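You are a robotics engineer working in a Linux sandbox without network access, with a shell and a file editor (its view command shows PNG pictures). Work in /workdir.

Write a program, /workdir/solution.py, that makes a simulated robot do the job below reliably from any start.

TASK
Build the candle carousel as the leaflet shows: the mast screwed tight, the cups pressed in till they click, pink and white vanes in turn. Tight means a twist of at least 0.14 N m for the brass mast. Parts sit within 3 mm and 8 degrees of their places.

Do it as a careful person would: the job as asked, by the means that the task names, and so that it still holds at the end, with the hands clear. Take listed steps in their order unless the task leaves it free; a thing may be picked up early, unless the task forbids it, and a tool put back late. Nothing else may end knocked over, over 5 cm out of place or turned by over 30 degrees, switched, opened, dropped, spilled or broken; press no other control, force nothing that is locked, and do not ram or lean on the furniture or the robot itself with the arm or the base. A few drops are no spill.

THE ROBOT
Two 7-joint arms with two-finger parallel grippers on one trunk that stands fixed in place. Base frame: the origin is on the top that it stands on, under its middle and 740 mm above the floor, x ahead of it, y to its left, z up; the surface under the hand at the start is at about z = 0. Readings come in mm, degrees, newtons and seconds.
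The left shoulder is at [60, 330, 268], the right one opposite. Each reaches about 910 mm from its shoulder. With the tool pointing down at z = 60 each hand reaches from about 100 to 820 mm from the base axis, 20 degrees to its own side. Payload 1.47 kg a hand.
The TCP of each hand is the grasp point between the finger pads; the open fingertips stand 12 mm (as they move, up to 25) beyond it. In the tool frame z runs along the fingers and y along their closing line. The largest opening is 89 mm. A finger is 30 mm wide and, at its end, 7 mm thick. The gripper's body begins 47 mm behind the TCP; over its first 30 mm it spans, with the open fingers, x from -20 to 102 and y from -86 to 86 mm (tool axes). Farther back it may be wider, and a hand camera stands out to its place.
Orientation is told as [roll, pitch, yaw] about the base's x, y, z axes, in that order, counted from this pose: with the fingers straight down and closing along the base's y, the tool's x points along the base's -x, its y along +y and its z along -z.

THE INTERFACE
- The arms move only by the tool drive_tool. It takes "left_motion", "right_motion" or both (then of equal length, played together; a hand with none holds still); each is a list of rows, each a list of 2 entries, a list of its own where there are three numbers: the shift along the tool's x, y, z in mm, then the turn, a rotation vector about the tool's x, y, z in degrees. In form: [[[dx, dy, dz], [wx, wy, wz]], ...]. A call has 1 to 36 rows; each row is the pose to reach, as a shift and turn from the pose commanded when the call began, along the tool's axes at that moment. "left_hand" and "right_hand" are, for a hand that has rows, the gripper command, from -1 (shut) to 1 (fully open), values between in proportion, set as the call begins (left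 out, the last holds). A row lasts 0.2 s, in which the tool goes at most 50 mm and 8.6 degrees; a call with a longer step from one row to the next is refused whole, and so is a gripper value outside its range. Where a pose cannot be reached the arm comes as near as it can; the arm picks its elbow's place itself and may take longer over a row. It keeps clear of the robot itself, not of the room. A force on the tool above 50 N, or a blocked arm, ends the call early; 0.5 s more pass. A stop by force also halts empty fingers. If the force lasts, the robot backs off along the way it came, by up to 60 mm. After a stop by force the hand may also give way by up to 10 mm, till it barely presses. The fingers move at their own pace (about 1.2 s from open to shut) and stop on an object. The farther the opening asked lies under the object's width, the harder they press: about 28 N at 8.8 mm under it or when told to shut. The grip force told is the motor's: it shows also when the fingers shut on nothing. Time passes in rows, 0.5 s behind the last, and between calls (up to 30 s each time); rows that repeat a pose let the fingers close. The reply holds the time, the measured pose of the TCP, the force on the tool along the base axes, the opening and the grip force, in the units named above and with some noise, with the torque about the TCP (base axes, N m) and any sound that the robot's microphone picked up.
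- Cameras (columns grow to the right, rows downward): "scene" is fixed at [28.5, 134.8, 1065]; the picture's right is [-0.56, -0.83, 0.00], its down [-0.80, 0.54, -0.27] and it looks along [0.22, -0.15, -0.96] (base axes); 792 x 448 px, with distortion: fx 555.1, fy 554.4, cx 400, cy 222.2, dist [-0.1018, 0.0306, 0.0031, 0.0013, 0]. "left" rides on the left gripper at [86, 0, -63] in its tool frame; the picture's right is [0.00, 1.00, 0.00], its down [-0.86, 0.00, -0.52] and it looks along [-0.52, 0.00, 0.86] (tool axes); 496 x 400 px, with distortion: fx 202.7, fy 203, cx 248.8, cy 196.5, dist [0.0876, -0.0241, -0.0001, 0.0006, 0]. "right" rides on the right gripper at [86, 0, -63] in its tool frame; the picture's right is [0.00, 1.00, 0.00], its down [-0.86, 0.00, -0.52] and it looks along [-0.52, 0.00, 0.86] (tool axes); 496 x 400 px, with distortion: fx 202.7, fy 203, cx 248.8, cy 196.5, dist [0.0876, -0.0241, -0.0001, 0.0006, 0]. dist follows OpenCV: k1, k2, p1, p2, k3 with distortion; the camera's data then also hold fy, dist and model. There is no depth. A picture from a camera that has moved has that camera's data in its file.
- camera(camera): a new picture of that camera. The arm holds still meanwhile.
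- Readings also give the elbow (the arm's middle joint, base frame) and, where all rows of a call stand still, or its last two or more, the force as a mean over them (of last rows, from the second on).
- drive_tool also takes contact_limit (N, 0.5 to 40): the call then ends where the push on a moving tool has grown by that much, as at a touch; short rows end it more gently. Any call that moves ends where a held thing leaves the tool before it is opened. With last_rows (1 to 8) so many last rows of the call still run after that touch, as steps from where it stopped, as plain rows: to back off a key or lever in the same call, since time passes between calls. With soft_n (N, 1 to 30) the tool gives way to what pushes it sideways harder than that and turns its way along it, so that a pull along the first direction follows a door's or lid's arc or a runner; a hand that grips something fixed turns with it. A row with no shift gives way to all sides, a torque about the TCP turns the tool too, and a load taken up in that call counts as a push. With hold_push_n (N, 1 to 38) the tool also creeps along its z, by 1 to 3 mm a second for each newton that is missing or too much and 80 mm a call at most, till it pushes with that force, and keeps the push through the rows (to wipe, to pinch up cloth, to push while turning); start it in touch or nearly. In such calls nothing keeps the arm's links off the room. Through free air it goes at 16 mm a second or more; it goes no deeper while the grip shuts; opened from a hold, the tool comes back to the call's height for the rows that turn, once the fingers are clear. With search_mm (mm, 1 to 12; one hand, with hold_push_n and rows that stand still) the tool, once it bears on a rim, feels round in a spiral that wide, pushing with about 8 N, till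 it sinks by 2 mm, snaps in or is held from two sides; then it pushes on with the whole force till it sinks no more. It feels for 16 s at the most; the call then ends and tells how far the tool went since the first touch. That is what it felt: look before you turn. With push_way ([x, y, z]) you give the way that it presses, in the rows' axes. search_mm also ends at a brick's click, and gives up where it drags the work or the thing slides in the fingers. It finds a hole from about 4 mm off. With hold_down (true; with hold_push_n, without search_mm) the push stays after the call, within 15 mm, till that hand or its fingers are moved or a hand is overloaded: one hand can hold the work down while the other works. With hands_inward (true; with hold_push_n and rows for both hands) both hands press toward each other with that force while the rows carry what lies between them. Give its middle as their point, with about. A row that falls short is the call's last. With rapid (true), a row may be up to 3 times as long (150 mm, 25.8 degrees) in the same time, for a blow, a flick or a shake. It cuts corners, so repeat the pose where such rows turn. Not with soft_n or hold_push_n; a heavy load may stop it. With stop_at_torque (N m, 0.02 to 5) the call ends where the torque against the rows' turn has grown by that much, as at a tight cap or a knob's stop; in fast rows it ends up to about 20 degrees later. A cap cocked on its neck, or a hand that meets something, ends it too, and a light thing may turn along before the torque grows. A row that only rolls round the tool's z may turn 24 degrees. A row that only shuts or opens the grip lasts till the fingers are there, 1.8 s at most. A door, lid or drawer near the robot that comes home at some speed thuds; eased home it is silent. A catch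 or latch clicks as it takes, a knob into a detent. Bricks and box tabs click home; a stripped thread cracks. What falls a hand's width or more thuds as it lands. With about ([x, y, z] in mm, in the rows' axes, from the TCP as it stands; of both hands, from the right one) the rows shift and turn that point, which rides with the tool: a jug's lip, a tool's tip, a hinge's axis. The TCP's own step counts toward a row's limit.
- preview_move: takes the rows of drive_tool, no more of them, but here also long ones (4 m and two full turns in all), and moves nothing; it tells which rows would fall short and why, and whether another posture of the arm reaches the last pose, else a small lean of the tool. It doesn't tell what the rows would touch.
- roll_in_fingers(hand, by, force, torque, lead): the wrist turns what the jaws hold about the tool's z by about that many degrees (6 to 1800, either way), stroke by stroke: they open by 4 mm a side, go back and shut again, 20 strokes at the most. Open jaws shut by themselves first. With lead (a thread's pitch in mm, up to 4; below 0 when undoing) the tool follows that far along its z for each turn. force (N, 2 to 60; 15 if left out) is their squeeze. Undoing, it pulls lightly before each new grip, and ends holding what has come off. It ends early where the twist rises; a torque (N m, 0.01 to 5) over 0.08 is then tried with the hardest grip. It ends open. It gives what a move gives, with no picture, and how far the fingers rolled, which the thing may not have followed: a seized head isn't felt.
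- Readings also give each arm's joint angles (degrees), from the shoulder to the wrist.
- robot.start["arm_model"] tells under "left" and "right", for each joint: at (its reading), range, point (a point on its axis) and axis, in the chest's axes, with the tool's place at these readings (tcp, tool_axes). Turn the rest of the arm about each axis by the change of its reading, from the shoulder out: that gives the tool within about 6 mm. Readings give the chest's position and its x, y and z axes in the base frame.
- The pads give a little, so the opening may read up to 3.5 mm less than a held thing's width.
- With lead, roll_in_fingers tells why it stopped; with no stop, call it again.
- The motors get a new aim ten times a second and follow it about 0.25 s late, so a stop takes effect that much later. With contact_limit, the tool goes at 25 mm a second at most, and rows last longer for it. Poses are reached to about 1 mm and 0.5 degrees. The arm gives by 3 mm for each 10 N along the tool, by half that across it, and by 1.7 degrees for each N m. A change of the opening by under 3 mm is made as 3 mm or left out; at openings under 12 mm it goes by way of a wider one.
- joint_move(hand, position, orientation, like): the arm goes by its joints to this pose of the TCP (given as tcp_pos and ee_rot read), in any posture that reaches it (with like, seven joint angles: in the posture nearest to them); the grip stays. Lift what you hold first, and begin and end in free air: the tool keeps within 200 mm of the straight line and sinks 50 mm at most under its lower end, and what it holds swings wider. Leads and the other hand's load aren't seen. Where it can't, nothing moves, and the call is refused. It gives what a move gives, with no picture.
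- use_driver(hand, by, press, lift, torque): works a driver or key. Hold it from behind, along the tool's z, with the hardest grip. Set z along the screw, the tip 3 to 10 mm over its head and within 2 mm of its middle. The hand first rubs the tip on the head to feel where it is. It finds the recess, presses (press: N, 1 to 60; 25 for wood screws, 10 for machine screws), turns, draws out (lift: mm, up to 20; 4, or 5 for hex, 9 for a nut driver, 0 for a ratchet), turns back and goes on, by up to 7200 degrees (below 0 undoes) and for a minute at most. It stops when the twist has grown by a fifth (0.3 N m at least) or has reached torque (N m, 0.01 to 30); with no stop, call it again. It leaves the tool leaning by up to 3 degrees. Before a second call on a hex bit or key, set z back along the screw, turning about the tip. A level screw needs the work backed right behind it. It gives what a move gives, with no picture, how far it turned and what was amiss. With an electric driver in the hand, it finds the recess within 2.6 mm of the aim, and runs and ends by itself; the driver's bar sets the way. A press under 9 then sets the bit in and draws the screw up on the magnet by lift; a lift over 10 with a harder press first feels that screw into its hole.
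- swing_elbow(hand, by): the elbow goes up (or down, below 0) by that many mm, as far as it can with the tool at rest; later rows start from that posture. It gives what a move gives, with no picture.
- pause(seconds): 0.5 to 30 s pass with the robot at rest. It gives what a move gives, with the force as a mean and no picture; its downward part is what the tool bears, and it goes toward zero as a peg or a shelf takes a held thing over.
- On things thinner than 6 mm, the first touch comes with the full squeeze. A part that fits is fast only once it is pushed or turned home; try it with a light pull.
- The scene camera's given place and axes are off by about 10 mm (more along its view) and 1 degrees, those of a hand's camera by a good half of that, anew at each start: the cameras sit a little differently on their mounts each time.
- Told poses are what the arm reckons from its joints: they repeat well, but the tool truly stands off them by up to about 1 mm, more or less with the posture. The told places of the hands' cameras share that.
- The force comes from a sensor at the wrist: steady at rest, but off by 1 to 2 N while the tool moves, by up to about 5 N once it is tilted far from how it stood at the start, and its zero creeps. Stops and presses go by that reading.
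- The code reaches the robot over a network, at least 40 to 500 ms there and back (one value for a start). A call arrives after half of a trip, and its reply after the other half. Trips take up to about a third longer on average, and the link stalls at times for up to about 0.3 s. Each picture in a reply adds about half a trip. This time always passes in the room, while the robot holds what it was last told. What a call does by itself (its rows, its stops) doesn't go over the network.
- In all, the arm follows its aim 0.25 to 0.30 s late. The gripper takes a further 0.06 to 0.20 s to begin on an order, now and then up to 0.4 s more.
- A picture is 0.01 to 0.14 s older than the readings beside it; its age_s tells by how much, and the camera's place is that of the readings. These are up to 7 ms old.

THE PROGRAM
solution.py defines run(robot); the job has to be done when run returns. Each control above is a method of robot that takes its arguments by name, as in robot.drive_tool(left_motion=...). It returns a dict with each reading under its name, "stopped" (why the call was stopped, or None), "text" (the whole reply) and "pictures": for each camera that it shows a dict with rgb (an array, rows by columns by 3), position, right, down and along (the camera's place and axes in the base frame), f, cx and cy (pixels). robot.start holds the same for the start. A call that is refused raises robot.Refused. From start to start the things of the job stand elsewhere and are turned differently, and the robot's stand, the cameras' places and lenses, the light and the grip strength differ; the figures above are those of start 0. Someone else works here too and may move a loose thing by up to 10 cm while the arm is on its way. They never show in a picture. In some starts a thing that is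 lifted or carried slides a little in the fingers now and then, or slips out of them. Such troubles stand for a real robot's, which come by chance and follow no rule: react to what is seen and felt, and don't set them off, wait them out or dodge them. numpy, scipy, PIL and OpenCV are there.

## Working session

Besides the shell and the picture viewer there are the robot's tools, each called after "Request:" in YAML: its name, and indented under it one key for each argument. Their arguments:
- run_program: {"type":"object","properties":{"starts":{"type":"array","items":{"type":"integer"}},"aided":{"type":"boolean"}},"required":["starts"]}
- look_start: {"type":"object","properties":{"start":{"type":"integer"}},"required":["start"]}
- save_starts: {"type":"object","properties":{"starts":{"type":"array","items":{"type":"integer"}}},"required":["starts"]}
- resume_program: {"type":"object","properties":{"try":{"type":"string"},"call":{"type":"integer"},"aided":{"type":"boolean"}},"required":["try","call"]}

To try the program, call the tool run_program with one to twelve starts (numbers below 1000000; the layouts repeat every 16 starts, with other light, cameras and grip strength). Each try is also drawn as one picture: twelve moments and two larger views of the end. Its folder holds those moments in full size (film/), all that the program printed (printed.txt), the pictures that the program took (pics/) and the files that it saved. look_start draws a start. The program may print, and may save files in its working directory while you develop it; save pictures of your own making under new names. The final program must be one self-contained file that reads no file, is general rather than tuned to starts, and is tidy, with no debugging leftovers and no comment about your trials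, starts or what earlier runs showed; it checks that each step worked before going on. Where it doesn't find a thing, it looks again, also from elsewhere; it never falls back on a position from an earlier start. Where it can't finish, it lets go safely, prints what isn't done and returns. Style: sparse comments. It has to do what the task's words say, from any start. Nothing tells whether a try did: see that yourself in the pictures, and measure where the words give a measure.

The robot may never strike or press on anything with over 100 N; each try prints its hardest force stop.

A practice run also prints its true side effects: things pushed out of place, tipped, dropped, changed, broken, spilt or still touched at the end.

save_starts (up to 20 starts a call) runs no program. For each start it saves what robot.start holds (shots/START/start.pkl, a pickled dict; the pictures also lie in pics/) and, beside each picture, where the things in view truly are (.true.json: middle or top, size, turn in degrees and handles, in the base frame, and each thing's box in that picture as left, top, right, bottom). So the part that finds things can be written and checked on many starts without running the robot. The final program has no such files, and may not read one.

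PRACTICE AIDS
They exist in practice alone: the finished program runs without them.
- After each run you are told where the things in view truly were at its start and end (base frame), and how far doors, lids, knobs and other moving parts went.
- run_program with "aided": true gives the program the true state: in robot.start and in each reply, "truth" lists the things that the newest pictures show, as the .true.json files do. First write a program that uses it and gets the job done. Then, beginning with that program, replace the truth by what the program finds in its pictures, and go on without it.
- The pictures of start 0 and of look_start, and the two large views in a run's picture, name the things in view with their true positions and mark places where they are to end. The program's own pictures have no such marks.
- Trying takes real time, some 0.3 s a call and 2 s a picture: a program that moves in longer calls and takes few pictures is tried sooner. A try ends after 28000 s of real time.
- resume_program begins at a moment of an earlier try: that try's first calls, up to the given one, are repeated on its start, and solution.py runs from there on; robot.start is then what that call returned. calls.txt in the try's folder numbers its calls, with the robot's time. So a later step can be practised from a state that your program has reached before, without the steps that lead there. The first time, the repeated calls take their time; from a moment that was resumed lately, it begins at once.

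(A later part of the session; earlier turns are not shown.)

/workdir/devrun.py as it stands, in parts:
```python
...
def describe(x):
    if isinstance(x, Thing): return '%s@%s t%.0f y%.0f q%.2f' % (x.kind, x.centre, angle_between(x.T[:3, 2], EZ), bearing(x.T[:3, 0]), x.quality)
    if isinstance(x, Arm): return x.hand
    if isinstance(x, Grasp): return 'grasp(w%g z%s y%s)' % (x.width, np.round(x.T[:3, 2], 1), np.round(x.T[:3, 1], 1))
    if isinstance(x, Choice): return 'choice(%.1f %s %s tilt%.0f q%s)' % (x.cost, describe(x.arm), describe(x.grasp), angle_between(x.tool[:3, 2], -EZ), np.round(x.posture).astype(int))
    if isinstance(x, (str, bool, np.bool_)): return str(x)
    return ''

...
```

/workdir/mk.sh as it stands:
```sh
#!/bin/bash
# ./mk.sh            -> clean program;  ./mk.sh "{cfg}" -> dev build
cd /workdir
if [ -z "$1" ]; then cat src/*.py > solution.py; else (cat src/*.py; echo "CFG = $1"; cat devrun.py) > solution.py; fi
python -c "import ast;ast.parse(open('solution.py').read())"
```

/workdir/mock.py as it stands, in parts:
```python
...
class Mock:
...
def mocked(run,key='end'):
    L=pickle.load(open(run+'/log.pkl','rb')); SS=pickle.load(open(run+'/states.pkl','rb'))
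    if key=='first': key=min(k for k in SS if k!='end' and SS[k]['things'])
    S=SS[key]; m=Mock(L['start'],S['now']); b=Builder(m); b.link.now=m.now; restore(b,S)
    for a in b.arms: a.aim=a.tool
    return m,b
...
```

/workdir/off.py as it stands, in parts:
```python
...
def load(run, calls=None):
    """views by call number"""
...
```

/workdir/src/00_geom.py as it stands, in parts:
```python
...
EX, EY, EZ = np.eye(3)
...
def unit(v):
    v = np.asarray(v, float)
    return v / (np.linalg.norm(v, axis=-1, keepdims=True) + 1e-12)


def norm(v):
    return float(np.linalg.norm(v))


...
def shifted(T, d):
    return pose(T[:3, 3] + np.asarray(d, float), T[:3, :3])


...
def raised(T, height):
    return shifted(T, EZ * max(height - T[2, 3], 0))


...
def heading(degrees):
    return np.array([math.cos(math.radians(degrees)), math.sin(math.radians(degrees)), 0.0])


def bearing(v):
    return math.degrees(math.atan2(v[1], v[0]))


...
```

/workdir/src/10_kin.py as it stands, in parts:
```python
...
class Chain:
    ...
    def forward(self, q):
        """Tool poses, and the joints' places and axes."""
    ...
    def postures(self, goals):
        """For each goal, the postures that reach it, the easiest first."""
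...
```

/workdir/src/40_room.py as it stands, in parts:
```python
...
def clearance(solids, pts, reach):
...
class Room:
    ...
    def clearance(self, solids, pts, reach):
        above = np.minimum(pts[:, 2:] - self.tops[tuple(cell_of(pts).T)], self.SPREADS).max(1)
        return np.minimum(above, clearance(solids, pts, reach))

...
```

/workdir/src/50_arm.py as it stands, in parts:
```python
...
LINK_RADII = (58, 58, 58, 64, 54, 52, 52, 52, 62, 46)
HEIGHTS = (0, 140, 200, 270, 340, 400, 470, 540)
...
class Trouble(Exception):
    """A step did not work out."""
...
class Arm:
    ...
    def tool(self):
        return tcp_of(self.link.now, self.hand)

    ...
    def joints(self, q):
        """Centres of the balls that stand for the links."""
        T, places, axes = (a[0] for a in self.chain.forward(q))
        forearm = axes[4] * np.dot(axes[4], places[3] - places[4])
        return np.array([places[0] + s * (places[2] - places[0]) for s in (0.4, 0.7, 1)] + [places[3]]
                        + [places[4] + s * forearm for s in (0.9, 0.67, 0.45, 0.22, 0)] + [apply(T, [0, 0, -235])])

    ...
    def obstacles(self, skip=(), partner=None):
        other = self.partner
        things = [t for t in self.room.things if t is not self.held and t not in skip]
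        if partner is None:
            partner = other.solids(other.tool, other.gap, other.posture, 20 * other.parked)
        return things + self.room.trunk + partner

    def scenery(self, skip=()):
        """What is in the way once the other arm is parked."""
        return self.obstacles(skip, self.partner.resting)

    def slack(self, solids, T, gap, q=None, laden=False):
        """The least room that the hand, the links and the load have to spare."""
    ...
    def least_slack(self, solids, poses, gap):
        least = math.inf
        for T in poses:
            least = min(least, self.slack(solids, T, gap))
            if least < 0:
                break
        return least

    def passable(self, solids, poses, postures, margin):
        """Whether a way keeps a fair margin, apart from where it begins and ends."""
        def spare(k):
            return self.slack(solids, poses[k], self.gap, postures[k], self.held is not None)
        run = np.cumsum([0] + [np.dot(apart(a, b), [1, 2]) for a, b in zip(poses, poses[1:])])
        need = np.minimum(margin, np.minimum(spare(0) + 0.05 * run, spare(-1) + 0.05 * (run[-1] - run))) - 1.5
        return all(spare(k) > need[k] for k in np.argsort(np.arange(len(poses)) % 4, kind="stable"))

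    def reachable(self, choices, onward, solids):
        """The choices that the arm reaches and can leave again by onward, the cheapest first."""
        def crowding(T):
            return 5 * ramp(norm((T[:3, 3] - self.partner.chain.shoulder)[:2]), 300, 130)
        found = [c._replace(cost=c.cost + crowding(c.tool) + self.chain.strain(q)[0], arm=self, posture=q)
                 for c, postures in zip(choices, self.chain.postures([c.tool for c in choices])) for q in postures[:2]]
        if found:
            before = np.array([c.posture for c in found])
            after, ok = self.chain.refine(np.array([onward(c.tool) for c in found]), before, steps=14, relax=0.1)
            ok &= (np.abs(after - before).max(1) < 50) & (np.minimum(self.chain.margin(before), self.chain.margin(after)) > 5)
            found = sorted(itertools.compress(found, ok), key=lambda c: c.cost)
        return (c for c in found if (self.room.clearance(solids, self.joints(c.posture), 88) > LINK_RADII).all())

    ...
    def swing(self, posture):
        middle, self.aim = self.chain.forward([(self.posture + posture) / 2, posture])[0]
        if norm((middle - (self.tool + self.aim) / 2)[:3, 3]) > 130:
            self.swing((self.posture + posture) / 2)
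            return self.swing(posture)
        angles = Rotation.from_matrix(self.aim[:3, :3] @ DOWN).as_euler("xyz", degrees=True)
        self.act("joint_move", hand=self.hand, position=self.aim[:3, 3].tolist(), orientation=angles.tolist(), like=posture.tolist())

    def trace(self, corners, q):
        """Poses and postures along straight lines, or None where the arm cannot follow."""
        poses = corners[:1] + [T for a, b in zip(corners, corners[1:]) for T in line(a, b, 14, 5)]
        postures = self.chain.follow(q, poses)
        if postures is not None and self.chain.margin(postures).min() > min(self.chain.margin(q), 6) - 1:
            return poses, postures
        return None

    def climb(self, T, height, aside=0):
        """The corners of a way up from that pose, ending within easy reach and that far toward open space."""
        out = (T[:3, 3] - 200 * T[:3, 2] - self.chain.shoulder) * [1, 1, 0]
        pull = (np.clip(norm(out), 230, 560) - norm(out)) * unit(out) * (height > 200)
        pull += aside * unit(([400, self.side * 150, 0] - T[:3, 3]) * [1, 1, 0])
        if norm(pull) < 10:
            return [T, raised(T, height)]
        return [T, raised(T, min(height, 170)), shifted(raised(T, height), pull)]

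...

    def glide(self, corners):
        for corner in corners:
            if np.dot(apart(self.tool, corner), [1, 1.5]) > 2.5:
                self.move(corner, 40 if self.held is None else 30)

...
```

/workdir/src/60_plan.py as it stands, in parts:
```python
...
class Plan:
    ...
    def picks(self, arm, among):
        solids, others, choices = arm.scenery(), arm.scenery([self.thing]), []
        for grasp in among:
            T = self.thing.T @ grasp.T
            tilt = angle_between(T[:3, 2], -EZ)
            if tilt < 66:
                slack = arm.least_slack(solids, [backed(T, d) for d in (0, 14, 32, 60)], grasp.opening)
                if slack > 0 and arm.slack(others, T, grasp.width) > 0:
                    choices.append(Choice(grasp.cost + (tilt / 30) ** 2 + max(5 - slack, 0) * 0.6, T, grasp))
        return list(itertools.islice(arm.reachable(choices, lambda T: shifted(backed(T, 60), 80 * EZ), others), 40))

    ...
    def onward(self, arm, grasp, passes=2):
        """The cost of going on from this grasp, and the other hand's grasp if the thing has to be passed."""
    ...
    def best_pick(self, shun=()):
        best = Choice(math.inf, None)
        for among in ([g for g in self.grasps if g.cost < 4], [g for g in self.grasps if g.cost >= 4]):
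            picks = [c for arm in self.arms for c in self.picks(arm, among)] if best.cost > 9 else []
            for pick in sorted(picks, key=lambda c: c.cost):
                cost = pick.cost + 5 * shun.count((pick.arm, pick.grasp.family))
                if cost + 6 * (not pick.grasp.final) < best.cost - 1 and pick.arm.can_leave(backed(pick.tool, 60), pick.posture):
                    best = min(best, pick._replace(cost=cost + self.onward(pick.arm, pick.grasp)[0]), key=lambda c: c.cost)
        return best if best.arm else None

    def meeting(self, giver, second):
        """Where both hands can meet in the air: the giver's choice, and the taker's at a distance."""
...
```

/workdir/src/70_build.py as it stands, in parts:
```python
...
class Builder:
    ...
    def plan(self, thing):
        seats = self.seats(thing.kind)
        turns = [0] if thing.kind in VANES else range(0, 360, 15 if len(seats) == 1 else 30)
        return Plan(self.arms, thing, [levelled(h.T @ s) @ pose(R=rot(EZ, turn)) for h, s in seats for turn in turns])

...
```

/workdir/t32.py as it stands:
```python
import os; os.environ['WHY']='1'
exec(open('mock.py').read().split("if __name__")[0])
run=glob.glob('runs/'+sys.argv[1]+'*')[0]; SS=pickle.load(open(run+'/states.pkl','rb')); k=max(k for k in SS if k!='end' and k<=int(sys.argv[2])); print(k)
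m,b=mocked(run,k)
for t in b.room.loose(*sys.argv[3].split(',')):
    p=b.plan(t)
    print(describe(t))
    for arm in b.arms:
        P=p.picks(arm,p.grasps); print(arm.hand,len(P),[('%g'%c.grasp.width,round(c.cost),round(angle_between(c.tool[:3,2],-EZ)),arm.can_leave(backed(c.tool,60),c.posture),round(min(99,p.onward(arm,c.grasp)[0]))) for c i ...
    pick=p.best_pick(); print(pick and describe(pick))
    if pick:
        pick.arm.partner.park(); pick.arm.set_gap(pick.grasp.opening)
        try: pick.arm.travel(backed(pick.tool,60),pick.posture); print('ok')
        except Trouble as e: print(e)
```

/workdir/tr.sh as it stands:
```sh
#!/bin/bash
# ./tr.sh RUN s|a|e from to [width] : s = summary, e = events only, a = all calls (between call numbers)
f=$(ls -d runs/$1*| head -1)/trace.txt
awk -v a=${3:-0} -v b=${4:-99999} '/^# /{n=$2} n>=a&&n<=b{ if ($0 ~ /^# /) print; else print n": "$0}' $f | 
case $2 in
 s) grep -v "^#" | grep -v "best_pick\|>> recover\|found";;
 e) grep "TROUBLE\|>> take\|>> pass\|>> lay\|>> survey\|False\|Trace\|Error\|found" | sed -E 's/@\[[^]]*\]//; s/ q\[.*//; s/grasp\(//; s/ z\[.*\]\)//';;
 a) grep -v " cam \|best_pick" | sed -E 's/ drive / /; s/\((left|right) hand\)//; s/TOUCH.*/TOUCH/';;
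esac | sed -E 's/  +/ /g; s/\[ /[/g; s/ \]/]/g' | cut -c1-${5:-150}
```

```bash
cd /workdir && python - <<'E'
def sub(f,a,b,n=1):
    s=open(f).read(); assert s.count(a)>=1,(f,a); open(f,'w').write(s.replace(a,b) if n==0 else s.replace(a,b,n))
f='src/50_arm.py'
s=open(f).read()
a=s.index('    def passable('); b=s.index('    def reachable(')
s=s[:a]+'''    def passable(self, solids, poses, postures, margin, ends=(0, -1)):
        """Whether a way keeps a fair margin, apart from near these ends."""
        def spare(k):
            return self.slack(solids, poses[k], self.gap, postures[k], self.held is not None)
        steps = np.diff(np.array(poses), axis=0)
        run = np.cumsum(np.append(0, np.linalg.norm(steps[:, :3] * [80, 80, 80, 1], axis=(1, 2))))
        need = np.min([np.full(len(run), margin)] + [spare(k) + 0.05 * np.abs(run - run[k]) for k in ends], 0) - 1.5
        return all(spare(k) > need[k] for k in np.argsort(np.arange(len(poses)) % 4, kind="stable"))

'''+s[b:]
a=s.index('    def climb('); b=s.index('    def glide(')
s=s[:a]+'''    def climb(self, T, height):
        """The corners of a way up from that pose that ends within easy reach."""
        out = (T[:3, 3] - 200 * T[:3, 2] - self.chain.shoulder) * [1, 1, 0]
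        pull = (np.clip(norm(out), 230, 560) - norm(out)) * unit(out) * (height > 200)
        if norm(pull) < 10:
            return [T, raised(T, height)]
        return [T, raised(T, min(height, 170)), shifted(raised(T, height), pull)]

    def way_out(self, solids, T, q, height=340, margin=6):
        """Corners and last posture of a free way up, with a step aside if need be."""
        start = bearing([400, self.side * 150, 0] - T[:3, 3])
        asides = [size * heading(start + turn) + lift * EZ
                  for size, lift in ((45, 30), (100, 110)) for turn in (0, 60, -60, 120, -120, 180)]
        for aside in [np.zeros(3)] + asides:
            corners = [T] + self.climb(shifted(T, aside), height)
            way = self.trace(corners, q)
            if way and self.passable(solids, *way, margin, [0]):
                return corners, way[1][-1]
        return None

    def can_leave(self, T, q):
        return self.way_out(self.scenery(), T, q) is not None

    def travel(self, goal, posture=None):
        """Goes there through free air: straight, over the top, or else by the joints."""
        posture = self.chain.postures([goal])[0][:1] if posture is None else [posture]
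        solids, lowest = self.obstacles(), min(self.tool[2, 3], goal[2, 3], 365)
        for q, margin, height in itertools.product(posture, (9, 3), [h for h in HEIGHTS if not 0 < h < lowest + 15]):
            rise, fall = self.climb(self.tool, height), self.climb(goal, height)
            halfway = self.chain.forward((self.posture + q) / 2)[0][0]
            halfway[:3, 3] = (rise[-1] + fall[-1])[:3, 3] / 2
            corners = rise + [halfway] * int(abs(q - self.posture)[6] > 100) + fall[::-1]
            way = self.trace(corners, self.posture)
            if way and np.abs(way[1][-1] - q).max() < 50 and self.passable(solids, *way, margin):
                return self.glide(corners)
            up = height > 330 and self.way_out(solids, self.tool, self.posture, height, margin)
            down = up and self.way_out(solids, goal, q, height, margin)
            stops = down and self.detour(solids, up[1], down[1], margin)
            if stops:
                self.glide(up[0])
                with contextlib.suppress(Refusal):
                    for stop in stops:
                        self.swing(stop)
                    return self.glide(down[0][::-1])
        raise Trouble(f"the {self.hand} arm finds no free way")

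    def detour(self, solids, first, last, margin):
        """Postures that lead from the first to the last, by way of open space if need be."""
        ways = [[last]]
        for k in (6, 4):
            before, after = np.append(self.home[:k], first[k:]), np.append(self.home[:k], last[k:])
            ways += [[after, last], [before, last], [before, after, last]]
        for stray in np.random.default_rng(1).normal(size=(12, 7)) * [25, 12, 10, 20, 25, 25, 25]:
            ways.append([np.clip((self.home + last) / 2 + stray, self.chain.low + 10, self.chain.high - 10), last])
        for stops in ways:
            arc = np.concatenate([np.linspace(a, b, 24) for a, b in zip([first] + stops, stops)])
            swept = list(self.chain.forward(arc)[0])
            if all(self.passable(solids, [shifted(T, -sag * EZ) for T in swept], arc, margin) for sag in (0, 40)):
                return stops
        return None

'''+s[b:]
open(f,'w').write(s)
f='src/60_plan.py'
sub(f,'''                if slack > 0 and arm.slack(others, T, grasp.width) > 0:''','''                if slack > 0 and arm.least_slack(others, [shifted(T, h * EZ) for h in (0, 20, 45, 70)], grasp.width) > 0:''')
sub(f,'''cost=cost + self.onward(pick.arm, pick.grasp)[0])''','''cost=cost + min(self.onward(pick.arm, pick.grasp)[0], 30))''')
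E
cat > why.py <<'E'
def why(self, goal, posture=None):
    q = self.chain.postures([goal])[0][0] if posture is None else posture
    start, solids = self.tool, self.obstacles()
    sl=lambda T,q:self.slack(solids,T,self.gap,q,self.held is not None)
    print('WHY', self.hand, start[:3,3], np.round(self.posture), '%.0f'%sl(start,self.posture), '->', goal[:3,3], np.round(q), '%.0f'%sl(goal,q))
    for h in (340,400,470):
        up=self.way_out(solids,start,self.posture,h,3); down=self.way_out(solids,goal,q,h,3)
        print(' h',h,'up',up and np.round(up[1]),'down',down and np.round(down[1]))
_ot=Arm.travel
def _travel(s,g,p=None):
    try: return _ot(s,g,p)
    except Trouble:
        why(s,g,p); raise
if os.environ.get('WHY'): Arm.travel=_travel
E
time python t32.py 026 1264 "pink vane"; ./mk.sh "{'try':'026_start0','call':796}"; python -c "
import pickle;print(list(pickle.load(open('/workdir/runs/026_start0/states.pkl','rb')))[:16])"
```

```text
1264
pink vane@[179.8 -35.8  16.6] t71 y-72 q0.85
left 3 [('12', 6, 16, True, 17), ('12', 7, 16, True, 17), ('2', 13, 49, True, 8)]
right 7 [('12', 6, 16, True, 16), ('2', 6, 48, False, 9), ('2', 7, 48, False, 9), ('2', 9, 52, True, 9), ('2', 9, 52, True, 9), ('2', 10, 52, True, 9), ('2', 11, 52, True, 9)]
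choice(18.2 right grasp(w2 z[0.  0.9 0.5] y[-0.   0.5 -0.9]) tilt52 q[  96   -1    0  165  -77   54 -130])
ok
[546, 586, 601, 622, 638, 657, 672, 693, 708, 761, 777, 796, 813, 848, 863, 880]
real	0m11.860s
user	0m11.944s
sys	0m0.083s
```

```bash
cd /workdir && wc -l runs/026_start0/calls.txt; sed -n '1,2p;796p' runs/026_start0/calls.txt | cut -c1-160; grep "^# 79[56] " runs/026_start0/trace.txt | cut -c1-100
```

```text
1602 runs/026_start0/calls.txt
1 1.6 s drive_tool
2 3.4 s drive_tool
796 1784.8 s camera
# 795 R drive 10  t1785 [336.   76.8 290.6] [   0    0 -180] F [-1.1  0.   0.5] g 28.0
# 796 cam r 59
```

Request:
resume_program:
  try: "026_start0"
  call: 796
  aided: true

```text
start 0: the program ran to its end; ended at 2007 s after 166 calls; force stops 0; side effects: carousel vane is still touched; picture: runs/028_start0/film.png
truly, at the start (base frame, mm): carousel base middle [322.0, 78.0, 17.0], turned -104.0 degrees; toadstool deck middle [377.0, 364.0, 28.0], turned -92.0 degrees; red chime candle middle [276.0, 389.0, 39.0], turned -92.0 degrees; red chime candle middle [274.0, 349.0, 39.0], turned -92.0 degrees; red chime candle middle [273.0, 309.0, 39.0], turned -92.0 degrees; red chime candle middle [272.0, 269.0, 39.0], turned -92.0 degrees; rotor hub middle [229.0, -141.0, 46.0], turned -90.0 degrees; pink vane middle [429.0, -81.0, 31.0], turned -90.0 degrees; white vane middle [146.0, -131.0, 8.0], turned 101.0 degrees; pink vane middle [180.0, -35.0, 17.0], turned -72.0 degrees; white vane middle [263.0, -276.0, 15.0], turned -69.0 degrees; pink vane middle [317.0, -192.0, 24.0], turned 138.0 degrees; white vane middle [485.0, -201.0, 8.0], turned -138.0 degrees; brass mast middle [380.0, 276.0, 92.0], turned -92.0 degrees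; brass candle cup middle [100.0, 198.0, 13.0], turned -85.0 degrees; brass candle cup middle [142.0, 436.0, 13.0], turned 97.0 degrees
truly, at the end (base frame, mm): carousel base middle [323.0, 75.0, 17.0], turned -124.0 degrees; toadstool deck middle [323.0, 75.0, 68.0], turned -168.0 degrees; red chime candle middle [380.0, 86.0, 62.0], turned -109.0 degrees; red chime candle middle [266.0, 64.0, 62.0], turned 24.0 degrees; red chime candle middle [312.0, 132.0, 62.0], turned -147.0 degrees; red chime candle middle [334.0, 18.0, 62.0], turned -175.0 degrees; rotor hub middle [322.0, 74.0, 192.0], turned -54.0 degrees; pink vane middle [297.0, 19.0, 201.0], turned -114.0 degrees; white vane middle [146.0, -131.0, 8.0], turned 101.0 degrees; pink vane middle [179.0, -35.0, 17.0], turned -73.0 degrees; white vane middle [389.0, -157.0, 443.0], turned -68.0 degrees; pink vane middle [317.0, -192.0, 24.0], turned 138.0 degrees; white vane middle [485.0, -201.0, 8.0], turned -138.0 degrees; brass mast middle [323.0, 75.0, 102.0], turned -40.0 degrees; brass candle cup middle [266.0, 64.0, 26.0], turned -168.0 degrees; brass candle cup middle [380.0, 86.0, 26.0], turned 98.0 degrees
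Setback: the right arm finds no free way.
Setback: the right arm finds no free way.
Setback: the right arm finds no free way.
Setback: the right arm finds no free way.
Setback: the right arm finds no free way.
Setback: the right arm finds no free way.
Setback: the right arm finds no free way.
Not done: mount a white vane, mount a pink vane, mount a white vane, mount a pink vane, mount a white vane.
calls 910 pics 18 cpu 40 left 5
```

```bash
cd /workdir; ./tr.sh 028 s 796 3000 110 | grep "TROUB\|>> take\|sink\|in_place\|>> pass" | sed -E 's/@\[[^]]*\]//; s/ q\[.*//; s/grasp\(//; s/ z\[.*\]\)//'
```

```text
801: >> take pink vane t1 y-90 q0.84 choice(1.2 right w12
825: sink pink vane aim [0. 0.] at [0.5 0.4 13.] miss cam [-1. -0.]
833: sink pink vane aim [-0.5 -0.3] at [-0.4 -0. 14.4] miss cam [-1. 0.]
841: sink pink vane aim [0.3 -1.] at [-0. -1.2 13.6] miss cam [-1. -0.]
849: sink pink vane aim [-0.5 1.] at [-0.1 1.3 13.7] miss cam [-1. 0.]
857: sink pink vane aim [1. -0.5] at [0.8 -0.9 12.5] miss cam [-1. -0.]
865: sink pink vane aim [-1.2 0.2] at [-1.3 -0.1 13.9] miss cam [-1. 0.]
873: sink pink vane aim [1.5 0.3] at [1.8 0.6 0.] IN cam [-1. 0.]
882: in_place pink vane [0.6 0.2 1.] [1.5 3.3 -0.4] True
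887: >> take white vane t88 y-68 q0.82 choice(12.7 right w2 z[0.6 0.7 0.4] y[-0. 0.5
904: >> pass_over right w12
910: !! TROUBLE in pass_over the right arm finds no free way
910: >> pass_over right w12
910: !! TROUBLE in pass_over the right arm finds no free way
910: >> pass_over right w12
910: !! TROUBLE in pass_over the right arm finds no free way
910: !! TROUBLE in lay_down the right arm finds no free way
910: >> pass_over right w12
910: !! TROUBLE in pass_over the right arm finds no free way
910: >> pass_over right w12
910: !! TROUBLE in pass_over the right arm finds no free way
910: >> pass_over right w12
910: !! TROUBLE in pass_over the right arm finds no free way
910: !! TROUBLE in lay_down the right arm finds no free way
910: >> pass_over right w12
910: !! TROUBLE in pass_over the right arm finds no free way
910: !! TROUBLE in lay_down the right arm finds no free way
```

```bash
cd /workdir && ./tr.sh 028 a 885 912 150 | head -40; cat > t33.py <<'E'
import os; os.environ['WHY']='1'
exec(open('mock.py').read().split("if __name__")[0])
m,b=mocked(glob.glob('runs/028*')[0],'end')
a=b.arms[1]; print(a.held.kind,a.tool,a.posture, a.chain.margin(a.posture))
print(b.arms[0].tool[:3,3],b.arms[0].parked)
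try: a.travel(a.berth)
except Trouble as e: print(e)
S=a.obstacles()
for s in S:
    v=a.slack([s],a.tool,a.gap,a.posture,True)
    if v<10: print(getattr(s,'kind','?'),s.centre,v)
print(a.room.clearance(S,a.joints(a.posture),88)-LINK_RADII)
E
python t33.py | head -20
```

```text
# 886 R 10 t1924 [263.5 -263.2 114.4] [0 0 -90] F [-1.4 -0.2 0.6] g 88.5
887: track white vane@[263.3 -276.1 16.1] t88 y-68 q0.82 True TRUE [-0.3 0.1 -1.1] t88 y-68
887: >> take white vane@[263.3 -276.1 16.1] t88 y-68 q0.82 choice(12.7 right grasp(w2 z[0.6 0.7 0.4] y[-0. 0.5 -0.9]) tilt43 q[97 20 -3 175 107 -36 73
# 888 R 2 right_h=-0.68 t1930 [263.5 -263.2 114.4] [0 0 -90] F [-1.5 0. 0.7] g 14.3
# 889 R 3 t1932 [263.6 -263. 169.8] [0 0 -90] F [-1.4 -0.1 0.6] g 14.3
# 890 R 6 t1934 [278.5 -258.2 339.9] [0 0 -90] F [-1.5 0. 0.8] g 14.3
# 891 R joint 0 t1937 [428.6 -7.6 523.6] [-66 58 164] F [-1. 0.4 0.5] g 14.3
# 892 R joint 0 t1940 [281.2 -189.5 340.1] [-36 25 92] F [-1.7 0.1 0.9] g 14.3
# 893 R 6 t1942 [259.4 -235.1 170.] [-36 25 91] F [-1.3 -0.1 0.7] g 14.3
# 894 R 3 t1943 [258.9 -233.9 115.3] [-36 25 91] F [-1.6 0.1 0.9] g 14.3
# 895 R 3 t1945 [221.1 -258.2 85.8] [-36 25 91] F [-1.3 0.2 0.8] g 14.3
896: track white vane@[263.3 -276.1 16.1] t87 y-68 q0.85 True TRUE [-0.3 0.1 -1.1] t88 y-68
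# 897 R 4 t1947 [236.2 -266.9 66.9] [-37 25 91] F [-1.7 0.1 1.] g 14.3
# 898 R 2 t1948 [236.7 -267.1 65.9] [-37 25 91] F [-1.6 0. 0.9] g 14.3
# 899 R 2 t1949 [237.6 -267.9 63.8] [-37 25 91] F [-1.3 -0.2 0.9] g 14.3
# 900 R 8 contact=4 t1952 [257.3 -277.6 41.8] [-37 25 91] F [-1.4 0.1 0.6] g 14.3
# 901 R 3 right_h=-1.0 t1954 [257.2 -277.9 41.8] [-37 25 91] F [-1.6 0.2 0.7] g 2.0
# 902 R 7 t1957 [256.8 -278.1 66.8] [-37 25 91] F [-1.6 0.2 0.6] g 2.0
# 903 R 5 t1959 [256.7 -277.4 112.] [-37 25 91] F [-1.8 0. 0.4] g 2.0
904: grip [0.1 0. 0.5] [-0. 0.2 0.] chg 0.0/0.0 q0.54 TRUE [-0.1 0.5 -0.5] t87 y-68
904: >> pass_over right grasp(w12 z[-0. -0. -1.] y[0. 1. 0.])
# 905 R 3 t1962 [256.9 -277.9 170.] [-37 25 91] F [-1.7 0. 0.7] g 2.0
# 906 R 8 t1964 [303.9 -202.1 340.1] [-37 25 91] F [-1.6 -0.3 0.5] g 2.0
# 906 joint_move REFUSED it found no way there; nothing moved
# 907 R 3 t1966 [343.7 -180.4 370.4] [-37 25 91] F [-1.3 0. 0.6] g 2.0
# 908 R 2 t1967 [343.7 -180.6 400.1] [-37 25 91] F [-1.4 0. 0.6] g 2.0
# 908 joint_move REFUSED it found no way there; nothing moved
# 909 R 3 t1969 [383.3 -159. 430.4] [-37 25 91] F [-1.5 0. 0.5] g 2.0
# 910 R 3 t1970 [383.2 -159.1 469.6] [-37 25 91] F [-1.6 0. 0.5] g 2.0
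# 910 joint_move REFUSED it found no way there; nothing moved
# 910 joint_move REFUSED it found no way there; nothing moved
# 910 joint_move REFUSED it found no way there; nothing moved
# 910 joint_move REFUSED it found no way there; nothing moved
910: !! TROUBLE in pass_over the right arm finds no free way
910: >> recover
910: ==== step at call 910 mount a white vane cpu 18
910: >> pass_over right grasp(w12 z[-0. -0. -1.] y[0. 1. 0.])
# 910 joint_move REFUSED it found no way there; nothing moved
# 910 joint_move REFUSED it found no way there; nothing moved
# 910 joint_move REFUSED it found no way there; nothing moved
white vane [[   0.    -0.8    0.6  383.2]
 [  -0.9   -0.3   -0.3 -159.1]
 [   0.4   -0.5   -0.7  469.6]
 [   0.     0.     0.     1. ]] [108.6  -3.2 -50.   90.1 134.  -89.4 -41. ] 5.599999999999994
[330.5 649.5 420.3] True
[30. 30. 30. 24. 34. 36. 36. 36. 26. 42.]
```

```bash
cd /workdir && cat > t33.py <<'E'
exec(open('mock.py').read().split("if __name__")[0])
m,b=mocked(glob.glob('runs/028*')[0],'end')
a=b.arms[1]; print(a.chain.low,a.chain.high)
oj=Mock.joint_move
def jm(s,hand,position,orientation,like):
    q0=a.posture; Q=np.linspace(q0,like,9); T=a.chain.forward(Q)[0]
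    print(np.round(q0),'->',np.round(like)); print(np.round(T[:,:3,3]).T)
    return oj(s,hand,position,orientation,like)
Mock.joint_move=jm
p=b.plan(a.held); sec=p.onward(a,a.grasp)[1]; give,take=p.meeting(a,sec); print(describe(give)); a.travel(give.tool,give.posture)
E
python t33.py | head -30; grep -n "REFUSED" runs/028*/trace.txt | head -2; tail -5 runs/028*/calls.txt
```

```text
[-175. -116. -175.   -3. -175.  -95. -175.] [175. 118. 175. 181. 175. 178. 175.]
choice(0.3 right  tilt57 q[ 11  -3  -1 101  54 102   2])
[109.  -3. -50.  90. 134. -89. -41.] -> [ 60.  -3. -25.  95.  94.   6. -19.]
[[ 383.  439.  489.  533.  568.  594.  610.  617.  616.]
 [-159. -146. -132. -117.  -99.  -79.  -58.  -35.  -14.]
 [ 470.  478.  495.  517.  542.  567.  588.  603.  610.]]
[ 60.  -3. -25.  95.  94.   6. -19.] -> [ 11.  -3.  -1. 101.  54. 102.   2.]
[[616. 607. 591. 570. 544. 514. 480. 443. 403.]
 [-14.   6.  21.  30.  32.  24.   7. -19. -53.]
 [610. 608. 596. 577. 551. 522. 491. 463. 441.]]
152:# 906 joint_move REFUSED it found no way there; nothing moved
155:# 908 joint_move REFUSED it found no way there; nothing moved
906 1964.1 s drive_tool
907 1966.0 s drive_tool
908 1967.2 s drive_tool
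909 1969.0 s drive_tool
910 1970.4 s drive_tool
```

```bash
cd /workdir && ./mk.sh "dict(survey_only=1)"
```

```text
(no output)
```

Request:
run_program:
  starts: [1,2,3,4,5,6,7,8]
  aided: true

```text
start 1: the program ran to its end; ended at 61 s after 35 calls; force stops 0; side effects: none; picture: runs/029_start1/film.png
truly, at the start (base frame, mm): carousel base middle [334.0, 61.0, 17.0], turned -88.0 degrees; toadstool deck middle [378.0, 304.0, 28.0], turned -90.0 degrees; red chime candle middle [276.0, 326.0, 39.0], turned -90.0 degrees; red chime candle middle [276.0, 286.0, 39.0], turned -90.0 degrees; red chime candle middle [276.0, 246.0, 39.0], turned -90.0 degrees; red chime candle middle [276.0, 206.0, 39.0], turned -90.0 degrees; rotor hub middle [89.0, -153.0, 34.0], turned 99.0 degrees; pink vane middle [351.0, -95.0, 19.0], turned 87.0 degrees; white vane middle [182.0, -63.0, 18.0], turned -75.0 degrees; pink vane middle [241.0, -229.0, 24.0], turned 60.0 degrees; white vane middle [178.0, 37.0, 8.0], turned 11.0 degrees; pink vane middle [493.0, -254.0, 8.0], turned -130.0 degrees; white vane middle [327.0, -337.0, 11.0], turned -45.0 degrees; brass mast middle [384.0, 217.0, 92.0], turned -90.0 degrees; brass candle cup middle [220.0, 325.0, 16.0], turned -90.0 degrees; brass candle cup middle [454.0, 76.0, 13.0], turned -39.0 degrees
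truly, at the end (base frame, mm): carousel base middle [334.0, 61.0, 17.0], turned -88.0 degrees; toadstool deck middle [378.0, 304.0, 28.0], turned -90.0 degrees; red chime candle middle [276.0, 326.0, 39.0], turned -90.0 degrees; red chime candle middle [276.0, 286.0, 39.0], turned -90.0 degrees; red chime candle middle [276.0, 246.0, 39.0], turned -90.0 degrees; red chime candle middle [276.0, 206.0, 39.0], turned -90.0 degrees; rotor hub middle [89.0, -153.0, 34.0], turned 99.0 degrees; pink vane middle [351.0, -95.0, 19.0], turned 87.0 degrees; white vane middle [182.0, -63.0, 18.0], turned -75.0 degrees; pink vane middle [241.0, -229.0, 24.0], turned 60.0 degrees; white vane middle [178.0, 37.0, 8.0], turned 11.0 degrees; pink vane middle [493.0, -254.0, 8.0], turned -130.0 degrees; white vane middle [327.0, -337.0, 11.0], turned -45.0 degrees; brass mast middle [384.0, 217.0, 92.0], turned -90.0 degrees; brass candle cup middle [220.0, 325.0, 16.0], turned -90.0 degrees; brass candle cup middle [454.0, 76.0, 13.0], turned -39.0 degrees
calls 35 pics 12 cpu 18 left 18

start 2: the program ran to its end; ended at 103 s after 41 calls; force stops 0; side effects: none; picture: runs/029_start2/film.png
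truly, at the start (base frame, mm): carousel base middle [383.0, 442.0, 17.0], turned -9.0 degrees; toadstool deck middle [445.0, 754.0, 28.0], turned -87.0 degrees; red chime candle middle [342.0, 770.0, 39.0], turned -87.0 degrees; red chime candle middle [345.0, 730.0, 39.0], turned -87.0 degrees; red chime candle middle [347.0, 690.0, 39.0], turned -87.0 degrees; red chime candle middle [349.0, 651.0, 39.0], turned -87.0 degrees; rotor hub middle [195.0, 199.0, 34.0], turned 134.0 degrees; pink vane middle [199.0, 338.0, 8.0], turned -134.0 degrees; white vane middle [183.0, 534.0, 12.0], turned 162.0 degrees; pink vane middle [558.0, 118.0, 9.0], turned -123.0 degrees; white vane middle [407.0, 38.0, 15.0], turned -160.0 degrees; pink vane middle [520.0, 335.0, 8.0], turned 100.0 degrees; white vane middle [532.0, 83.0, 21.0], turned -55.0 degrees; brass mast middle [456.0, 666.0, 92.0], turned -87.0 degrees; brass candle cup middle [88.0, 635.0, 13.0], turned -96.0 degrees; brass candle cup middle [124.0, 479.0, 13.0], turned 172.0 degrees
truly, at the end (base frame, mm): carousel base middle [383.0, 442.0, 17.0], turned -9.0 degrees; toadstool deck middle [445.0, 754.0, 28.0], turned -87.0 degrees; red chime candle middle [342.0, 770.0, 39.0], turned -87.0 degrees; red chime candle middle [345.0, 730.0, 39.0], turned -87.0 degrees; red chime candle middle [347.0, 690.0, 39.0], turned -87.0 degrees; red chime candle middle [349.0, 651.0, 39.0], turned -87.0 degrees; rotor hub middle [195.0, 199.0, 34.0], turned 134.0 degrees; pink vane middle [199.0, 338.0, 8.0], turned -134.0 degrees; white vane middle [183.0, 534.0, 12.0], turned 162.0 degrees; pink vane middle [558.0, 118.0, 9.0], turned -123.0 degrees; white vane middle [407.0, 38.0, 15.0], turned -160.0 degrees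; pink vane middle [520.0, 335.0, 8.0], turned 100.0 degrees; white vane middle [532.0, 83.0, 21.0], turned -55.0 degrees; brass mast middle [456.0, 666.0, 92.0], turned -87.0 degrees; brass candle cup middle [88.0, 635.0, 13.0], turned -96.0 degrees; brass candle cup middle [124.0, 479.0, 13.0], turned 172.0 degrees
calls 41 pics 15 cpu 36 left 18

start 3: the program ran to its end; ended at 54 s after 34 calls; force stops 0; side effects: none; picture: runs/029_start3/film.png
truly, at the start (base frame, mm): carousel base middle [413.0, 22.0, 17.0], turned -175.0 degrees; toadstool deck middle [436.0, 292.0, 28.0], turned -92.0 degrees; red chime candle middle [335.0, 317.0, 39.0], turned -92.0 degrees; red chime candle middle [334.0, 277.0, 39.0], turned -92.0 degrees; red chime candle middle [333.0, 237.0, 39.0], turned -92.0 degrees; red chime candle middle [331.0, 197.0, 39.0], turned -92.0 degrees; rotor hub middle [553.0, -287.0, 34.0], turned 104.0 degrees; pink vane middle [416.0, -275.0, 24.0], turned -169.0 degrees; white vane middle [598.0, -212.0, 8.0], turned -21.0 degrees; pink vane middle [244.0, -320.0, 16.0], turned -134.0 degrees; white vane middle [213.0, -95.0, 12.0], turned -144.0 degrees; pink vane middle [331.0, -201.0, 20.0], turned 52.0 degrees; white vane middle [333.0, -344.0, 8.0], turned -128.0 degrees; brass mast middle [440.0, 204.0, 92.0], turned -92.0 degrees; brass candle cup middle [291.0, 405.0, 13.0], turned 56.0 degrees; brass candle cup middle [225.0, -6.0, 13.0], turned -47.0 degrees
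truly, at the end (base frame, mm): carousel base middle [413.0, 22.0, 17.0], turned -175.0 degrees; toadstool deck middle [436.0, 292.0, 28.0], turned -92.0 degrees; red chime candle middle [335.0, 317.0, 39.0], turned -92.0 degrees; red chime candle middle [334.0, 277.0, 39.0], turned -92.0 degrees; red chime candle middle [333.0, 237.0, 39.0], turned -92.0 degrees; red chime candle middle [331.0, 197.0, 39.0], turned -92.0 degrees; rotor hub middle [553.0, -287.0, 34.0], turned 104.0 degrees; pink vane middle [416.0, -275.0, 24.0], turned -169.0 degrees; white vane middle [598.0, -212.0, 8.0], turned -21.0 degrees; pink vane middle [244.0, -320.0, 16.0], turned -134.0 degrees; white vane middle [213.0, -95.0, 12.0], turned -144.0 degrees; pink vane middle [331.0, -201.0, 20.0], turned 52.0 degrees; white vane middle [333.0, -344.0, 8.0], turned -128.0 degrees; brass mast middle [440.0, 204.0, 92.0], turned -92.0 degrees; brass candle cup middle [291.0, 405.0, 13.0], turned 56.0 degrees; brass candle cup middle [225.0, -6.0, 13.0], turned -47.0 degrees
calls 34 pics 12 cpu 20 left 18

start 4: the program ran to its end; ended at 543 s after 238 calls; force stops 0; side effects: none; picture: runs/029_start4/film.png
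truly, at the start (base frame, mm): carousel base middle [357.0, -55.0, 17.0], turned -90.0 degrees; toadstool deck middle [272.0, 320.0, 16.0], turned -57.0 degrees; red chime candle middle [331.0, 237.0, 39.0], turned -90.0 degrees; red chime candle middle [331.0, 197.0, 39.0], turned -90.0 degrees; red chime candle middle [331.0, 157.0, 39.0], turned -90.0 degrees; red chime candle middle [331.0, 117.0, 39.0], turned -90.0 degrees; rotor hub middle [298.0, -306.0, 46.0], turned 75.0 degrees; pink vane middle [477.0, -332.0, 16.0], turned 92.0 degrees; white vane middle [482.0, -71.0, 8.0], turned 86.0 degrees; pink vane middle [342.0, -201.0, 22.0], turned 49.0 degrees; white vane middle [470.0, -255.0, 15.0], turned -32.0 degrees; pink vane middle [241.0, -461.0, 12.0], turned 177.0 degrees; white vane middle [241.0, -132.0, 15.0], turned 6.0 degrees; brass mast middle [439.0, 127.0, 92.0], turned -90.0 degrees; brass candle cup middle [225.0, 33.0, 13.0], turned 110.0 degrees; brass candle cup middle [189.0, -117.0, 13.0], turned -2.0 degrees
truly, at the end (base frame, mm): carousel base middle [357.0, -55.0, 17.0], turned -90.0 degrees; toadstool deck middle [272.0, 320.0, 16.0], turned -57.0 degrees; red chime candle middle [331.0, 237.0, 39.0], turned -90.0 degrees; red chime candle middle [331.0, 197.0, 39.0], turned -90.0 degrees; red chime candle middle [331.0, 157.0, 39.0], turned -90.0 degrees; red chime candle middle [331.0, 117.0, 39.0], turned -90.0 degrees; rotor hub middle [298.0, -306.0, 46.0], turned 75.0 degrees; pink vane middle [477.0, -332.0, 16.0], turned 92.0 degrees; white vane middle [482.0, -71.0, 8.0], turned 86.0 degrees; pink vane middle [342.0, -201.0, 22.0], turned 49.0 degrees; white vane middle [470.0, -255.0, 15.0], turned -32.0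 degrees; pink vane middle [241.0, -461.0, 12.0], turned 177.0 degrees; white vane middle [241.0, -132.0, 15.0], turned 6.0 degrees; brass mast middle [439.0, 127.0, 92.0], turned -90.0 degrees; brass candle cup middle [225.0, 33.0, 13.0], turned 110.0 degrees; brass candle cup middle [189.0, -117.0, 13.0], turned -2.0 degrees
calls 238 pics 69 cpu 90 left 18

start 5: the program ran to its end; ended at 57 s after 35 calls; force stops 0; side effects: none; picture: runs/029_start5/film.png
truly, at the start (base frame, mm): carousel base middle [357.0, 45.0, 17.0], turned -90.0 degrees; toadstool deck middle [452.0, 319.0, 28.0], turned -91.0 degrees; red chime candle middle [350.0, 342.0, 39.0], turned -91.0 degrees; red chime candle middle [350.0, 302.0, 39.0], turned -91.0 degrees; red chime candle middle [349.0, 262.0, 39.0], turned -91.0 degrees; red chime candle middle [349.0, 222.0, 39.0], turned -91.0 degrees; rotor hub middle [300.0, -313.0, 46.0], turned 96.0 degrees; pink vane middle [498.0, -173.0, 31.0], turned -93.0 degrees; white vane middle [313.0, -103.0, 14.0], turned 166.0 degrees; pink vane middle [528.0, -379.0, 12.0], turned -72.0 degrees; white vane middle [152.0, -158.0, 8.0], turned -162.0 degrees; pink vane middle [506.0, -37.0, 8.0], turned 38.0 degrees; white vane middle [578.0, -304.0, 8.0], turned 17.0 degrees; brass mast middle [457.0, 231.0, 92.0], turned -91.0 degrees; brass candle cup middle [208.0, 105.0, 13.0], turned -72.0 degrees; brass candle cup middle [224.0, -59.0, 13.0], turned 83.0 degrees
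truly, at the end (base frame, mm): carousel base middle [357.0, 45.0, 17.0], turned -90.0 degrees; toadstool deck middle [452.0, 319.0, 28.0], turned -91.0 degrees; red chime candle middle [350.0, 342.0, 39.0], turned -91.0 degrees; red chime candle middle [350.0, 302.0, 39.0], turned -91.0 degrees; red chime candle middle [349.0, 262.0, 39.0], turned -91.0 degrees; red chime candle middle [349.0, 222.0, 39.0], turned -91.0 degrees; rotor hub middle [300.0, -313.0, 46.0], turned 96.0 degrees; pink vane middle [498.0, -173.0, 31.0], turned -93.0 degrees; white vane middle [313.0, -103.0, 14.0], turned 166.0 degrees; pink vane middle [528.0, -379.0, 12.0], turned -72.0 degrees; white vane middle [152.0, -158.0, 8.0], turned -162.0 degrees; pink vane middle [506.0, -37.0, 8.0], turned 38.0 degrees; white vane middle [578.0, -304.0, 8.0], turned 17.0 degrees; brass mast middle [457.0, 231.0, 92.0], turned -91.0 degrees; brass candle cup middle [208.0, 105.0, 13.0], turned -72.0 degrees; brass candle cup middle [224.0, -59.0, 13.0], turned 83.0 degrees
calls 35 pics 12 cpu 22 left 18

start 6: the program ran to its end; ended at 52 s after 34 calls; force stops 0; side effects: none; picture: runs/029_start6/film.png
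truly, at the start (base frame, mm): carousel base middle [362.0, 33.0, 17.0], turned -87.0 degrees; toadstool deck middle [444.0, 311.0, 28.0], turned -89.0 degrees; red chime candle middle [342.0, 331.0, 39.0], turned -89.0 degrees; red chime candle middle [343.0, 291.0, 39.0], turned -89.0 degrees; red chime candle middle [344.0, 251.0, 39.0], turned -89.0 degrees; red chime candle middle [344.0, 211.0, 39.0], turned -89.0 degrees; rotor hub middle [199.0, -251.0, 34.0], turned -175.0 degrees; pink vane middle [326.0, -202.0, 24.0], turned -136.0 degrees; white vane middle [483.0, -320.0, 14.0], turned -56.0 degrees; pink vane middle [241.0, -6.0, 8.0], turned 82.0 degrees; white vane middle [205.0, -128.0, 14.0], turned 161.0 degrees; pink vane middle [312.0, -355.0, 18.0], turned -17.0 degrees; white vane middle [501.0, -19.0, 8.0], turned 79.0 degrees; brass mast middle [452.0, 223.0, 92.0], turned -89.0 degrees; brass candle cup middle [248.0, 432.0, 13.0], turned 147.0 degrees; brass candle cup middle [182.0, 89.0, 13.0], turned 166.0 degrees
truly, at the end (base frame, mm): carousel base middle [362.0, 33.0, 17.0], turned -87.0 degrees; toadstool deck middle [444.0, 311.0, 28.0], turned -89.0 degrees; red chime candle middle [342.0, 331.0, 39.0], turned -89.0 degrees; red chime candle middle [343.0, 291.0, 39.0], turned -89.0 degrees; red chime candle middle [344.0, 251.0, 39.0], turned -89.0 degrees; red chime candle middle [344.0, 211.0, 39.0], turned -89.0 degrees; rotor hub middle [199.0, -251.0, 34.0], turned -175.0 degrees; pink vane middle [326.0, -202.0, 24.0], turned -136.0 degrees; white vane middle [483.0, -320.0, 14.0], turned -56.0 degrees; pink vane middle [241.0, -6.0, 8.0], turned 82.0 degrees; white vane middle [205.0, -128.0, 14.0], turned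 161.0 degrees; pink vane middle [312.0, -355.0, 18.0], turned -17.0 degrees; white vane middle [501.0, -19.0, 8.0], turned 79.0 degrees; brass mast middle [452.0, 223.0, 92.0], turned -89.0 degrees; brass candle cup middle [248.0, 432.0, 13.0], turned 147.0 degrees; brass candle cup middle [182.0, 89.0, 13.0], turned 166.0 degrees
calls 34 pics 12 cpu 22 left 18

start 7: the program ran to its end; ended at 102 s after 47 calls; force stops 0; side effects: none; picture: runs/029_start7/film.png
truly, at the start (base frame, mm): carousel base middle [348.0, -89.0, 17.0], turned -85.0 degrees; toadstool deck middle [451.0, 224.0, 28.0], turned -84.0 degrees; red chime candle middle [347.0, 235.0, 39.0], turned -84.0 degrees; red chime candle middle [352.0, 195.0, 39.0], turned -84.0 degrees; red chime candle middle [356.0, 156.0, 39.0], turned -84.0 degrees; red chime candle middle [360.0, 116.0, 39.0], turned -84.0 degrees; rotor hub middle [206.0, -267.0, 46.0], turned -51.0 degrees; pink vane middle [500.0, -150.0, 8.0], turned 6.0 degrees; white vane middle [510.0, 5.0, 8.0], turned 52.0 degrees; pink vane middle [537.0, -338.0, 8.0], turned -145.0 degrees; white vane middle [205.0, -418.0, 21.0], turned -58.0 degrees; pink vane middle [350.0, -451.0, 17.0], turned 74.0 degrees; white vane middle [380.0, -290.0, 24.0], turned -9.0 degrees; brass mast middle [466.0, 137.0, 92.0], turned -84.0 degrees; brass candle cup middle [105.0, 158.0, 13.0], turned -154.0 degrees; brass candle cup middle [95.0, 72.0, 13.0], turned 86.0 degrees
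truly, at the end (base frame, mm): carousel base middle [348.0, -89.0, 17.0], turned -85.0 degrees; toadstool deck middle [451.0, 224.0, 28.0], turned -84.0 degrees; red chime candle middle [347.0, 235.0, 39.0], turned -84.0 degrees; red chime candle middle [352.0, 195.0, 39.0], turned -84.0 degrees; red chime candle middle [356.0, 156.0, 39.0], turned -84.0 degrees; red chime candle middle [360.0, 116.0, 39.0], turned -84.0 degrees; rotor hub middle [206.0, -267.0, 46.0], turned -51.0 degrees; pink vane middle [500.0, -150.0, 8.0], turned 6.0 degrees; white vane middle [510.0, 5.0, 8.0], turned 52.0 degrees; pink vane middle [537.0, -338.0, 8.0], turned -145.0 degrees; white vane middle [205.0, -418.0, 21.0], turned -58.0 degrees; pink vane middle [350.0, -451.0, 17.0], turned 74.0 degrees; white vane middle [380.0, -290.0, 24.0], turned -9.0 degrees; brass mast middle [466.0, 137.0, 92.0], turned -84.0 degrees; brass candle cup middle [105.0, 158.0, 13.0], turned -154.0 degrees; brass candle cup middle [95.0, 72.0, 13.0], turned 86.0 degrees
calls 47 pics 15 cpu 22 left 18

start 8: the program ran to its end; ended at 53 s after 36 calls; force stops 0; side effects: none; picture: runs/029_start8/film.png
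truly, at the start (base frame, mm): carousel base middle [380.0, 212.0, 17.0], turned -105.0 degrees; toadstool deck middle [421.0, 502.0, 28.0], turned -89.0 degrees; red chime candle middle [318.0, 521.0, 39.0], turned -89.0 degrees; red chime candle middle [319.0, 481.0, 39.0], turned -89.0 degrees; red chime candle middle [320.0, 441.0, 39.0], turned -89.0 degrees; red chime candle middle [321.0, 401.0, 39.0], turned -89.0 degrees; rotor hub middle [168.0, -57.0, 34.0], turned -48.0 degrees; pink vane middle [522.0, -120.0, 12.0], turned -55.0 degrees; white vane middle [397.0, -13.0, 24.0], turned -98.0 degrees; pink vane middle [317.0, 127.0, 12.0], turned 13.0 degrees; white vane middle [212.0, 51.0, 17.0], turned -62.0 degrees; pink vane middle [319.0, -93.0, 24.0], turned 123.0 degrees; white vane middle [596.0, -8.0, 8.0], turned -34.0 degrees; brass mast middle [429.0, 414.0, 92.0], turned -89.0 degrees; brass candle cup middle [192.0, 279.0, 13.0], turned -85.0 degrees; brass candle cup middle [177.0, 462.0, 13.0], turned -155.0 degrees
truly, at the end (base frame, mm): carousel base middle [380.0, 212.0, 17.0], turned -105.0 degrees; toadstool deck middle [421.0, 502.0, 28.0], turned -89.0 degrees; red chime candle middle [318.0, 521.0, 39.0], turned -89.0 degrees; red chime candle middle [319.0, 481.0, 39.0], turned -89.0 degrees; red chime candle middle [320.0, 441.0, 39.0], turned -89.0 degrees; red chime candle middle [321.0, 401.0, 39.0], turned -89.0 degrees; rotor hub middle [168.0, -57.0, 34.0], turned -48.0 degrees; pink vane middle [522.0, -120.0, 12.0], turned -55.0 degrees; white vane middle [397.0, -13.0, 24.0], turned -98.0 degrees; pink vane middle [317.0, 127.0, 12.0], turned 13.0 degrees; white vane middle [212.0, 51.0, 17.0], turned -62.0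 degrees; pink vane middle [319.0, -93.0, 24.0], turned 123.0 degrees; white vane middle [596.0, -8.0, 8.0], turned -34.0 degrees; brass mast middle [429.0, 414.0, 92.0], turned -89.0 degrees; brass candle cup middle [192.0, 279.0, 13.0], turned -85.0 degrees; brass candle cup middle [177.0, 462.0, 13.0], turned -155.0 degrees
calls 36 pics 12 cpu 21 left 18
```

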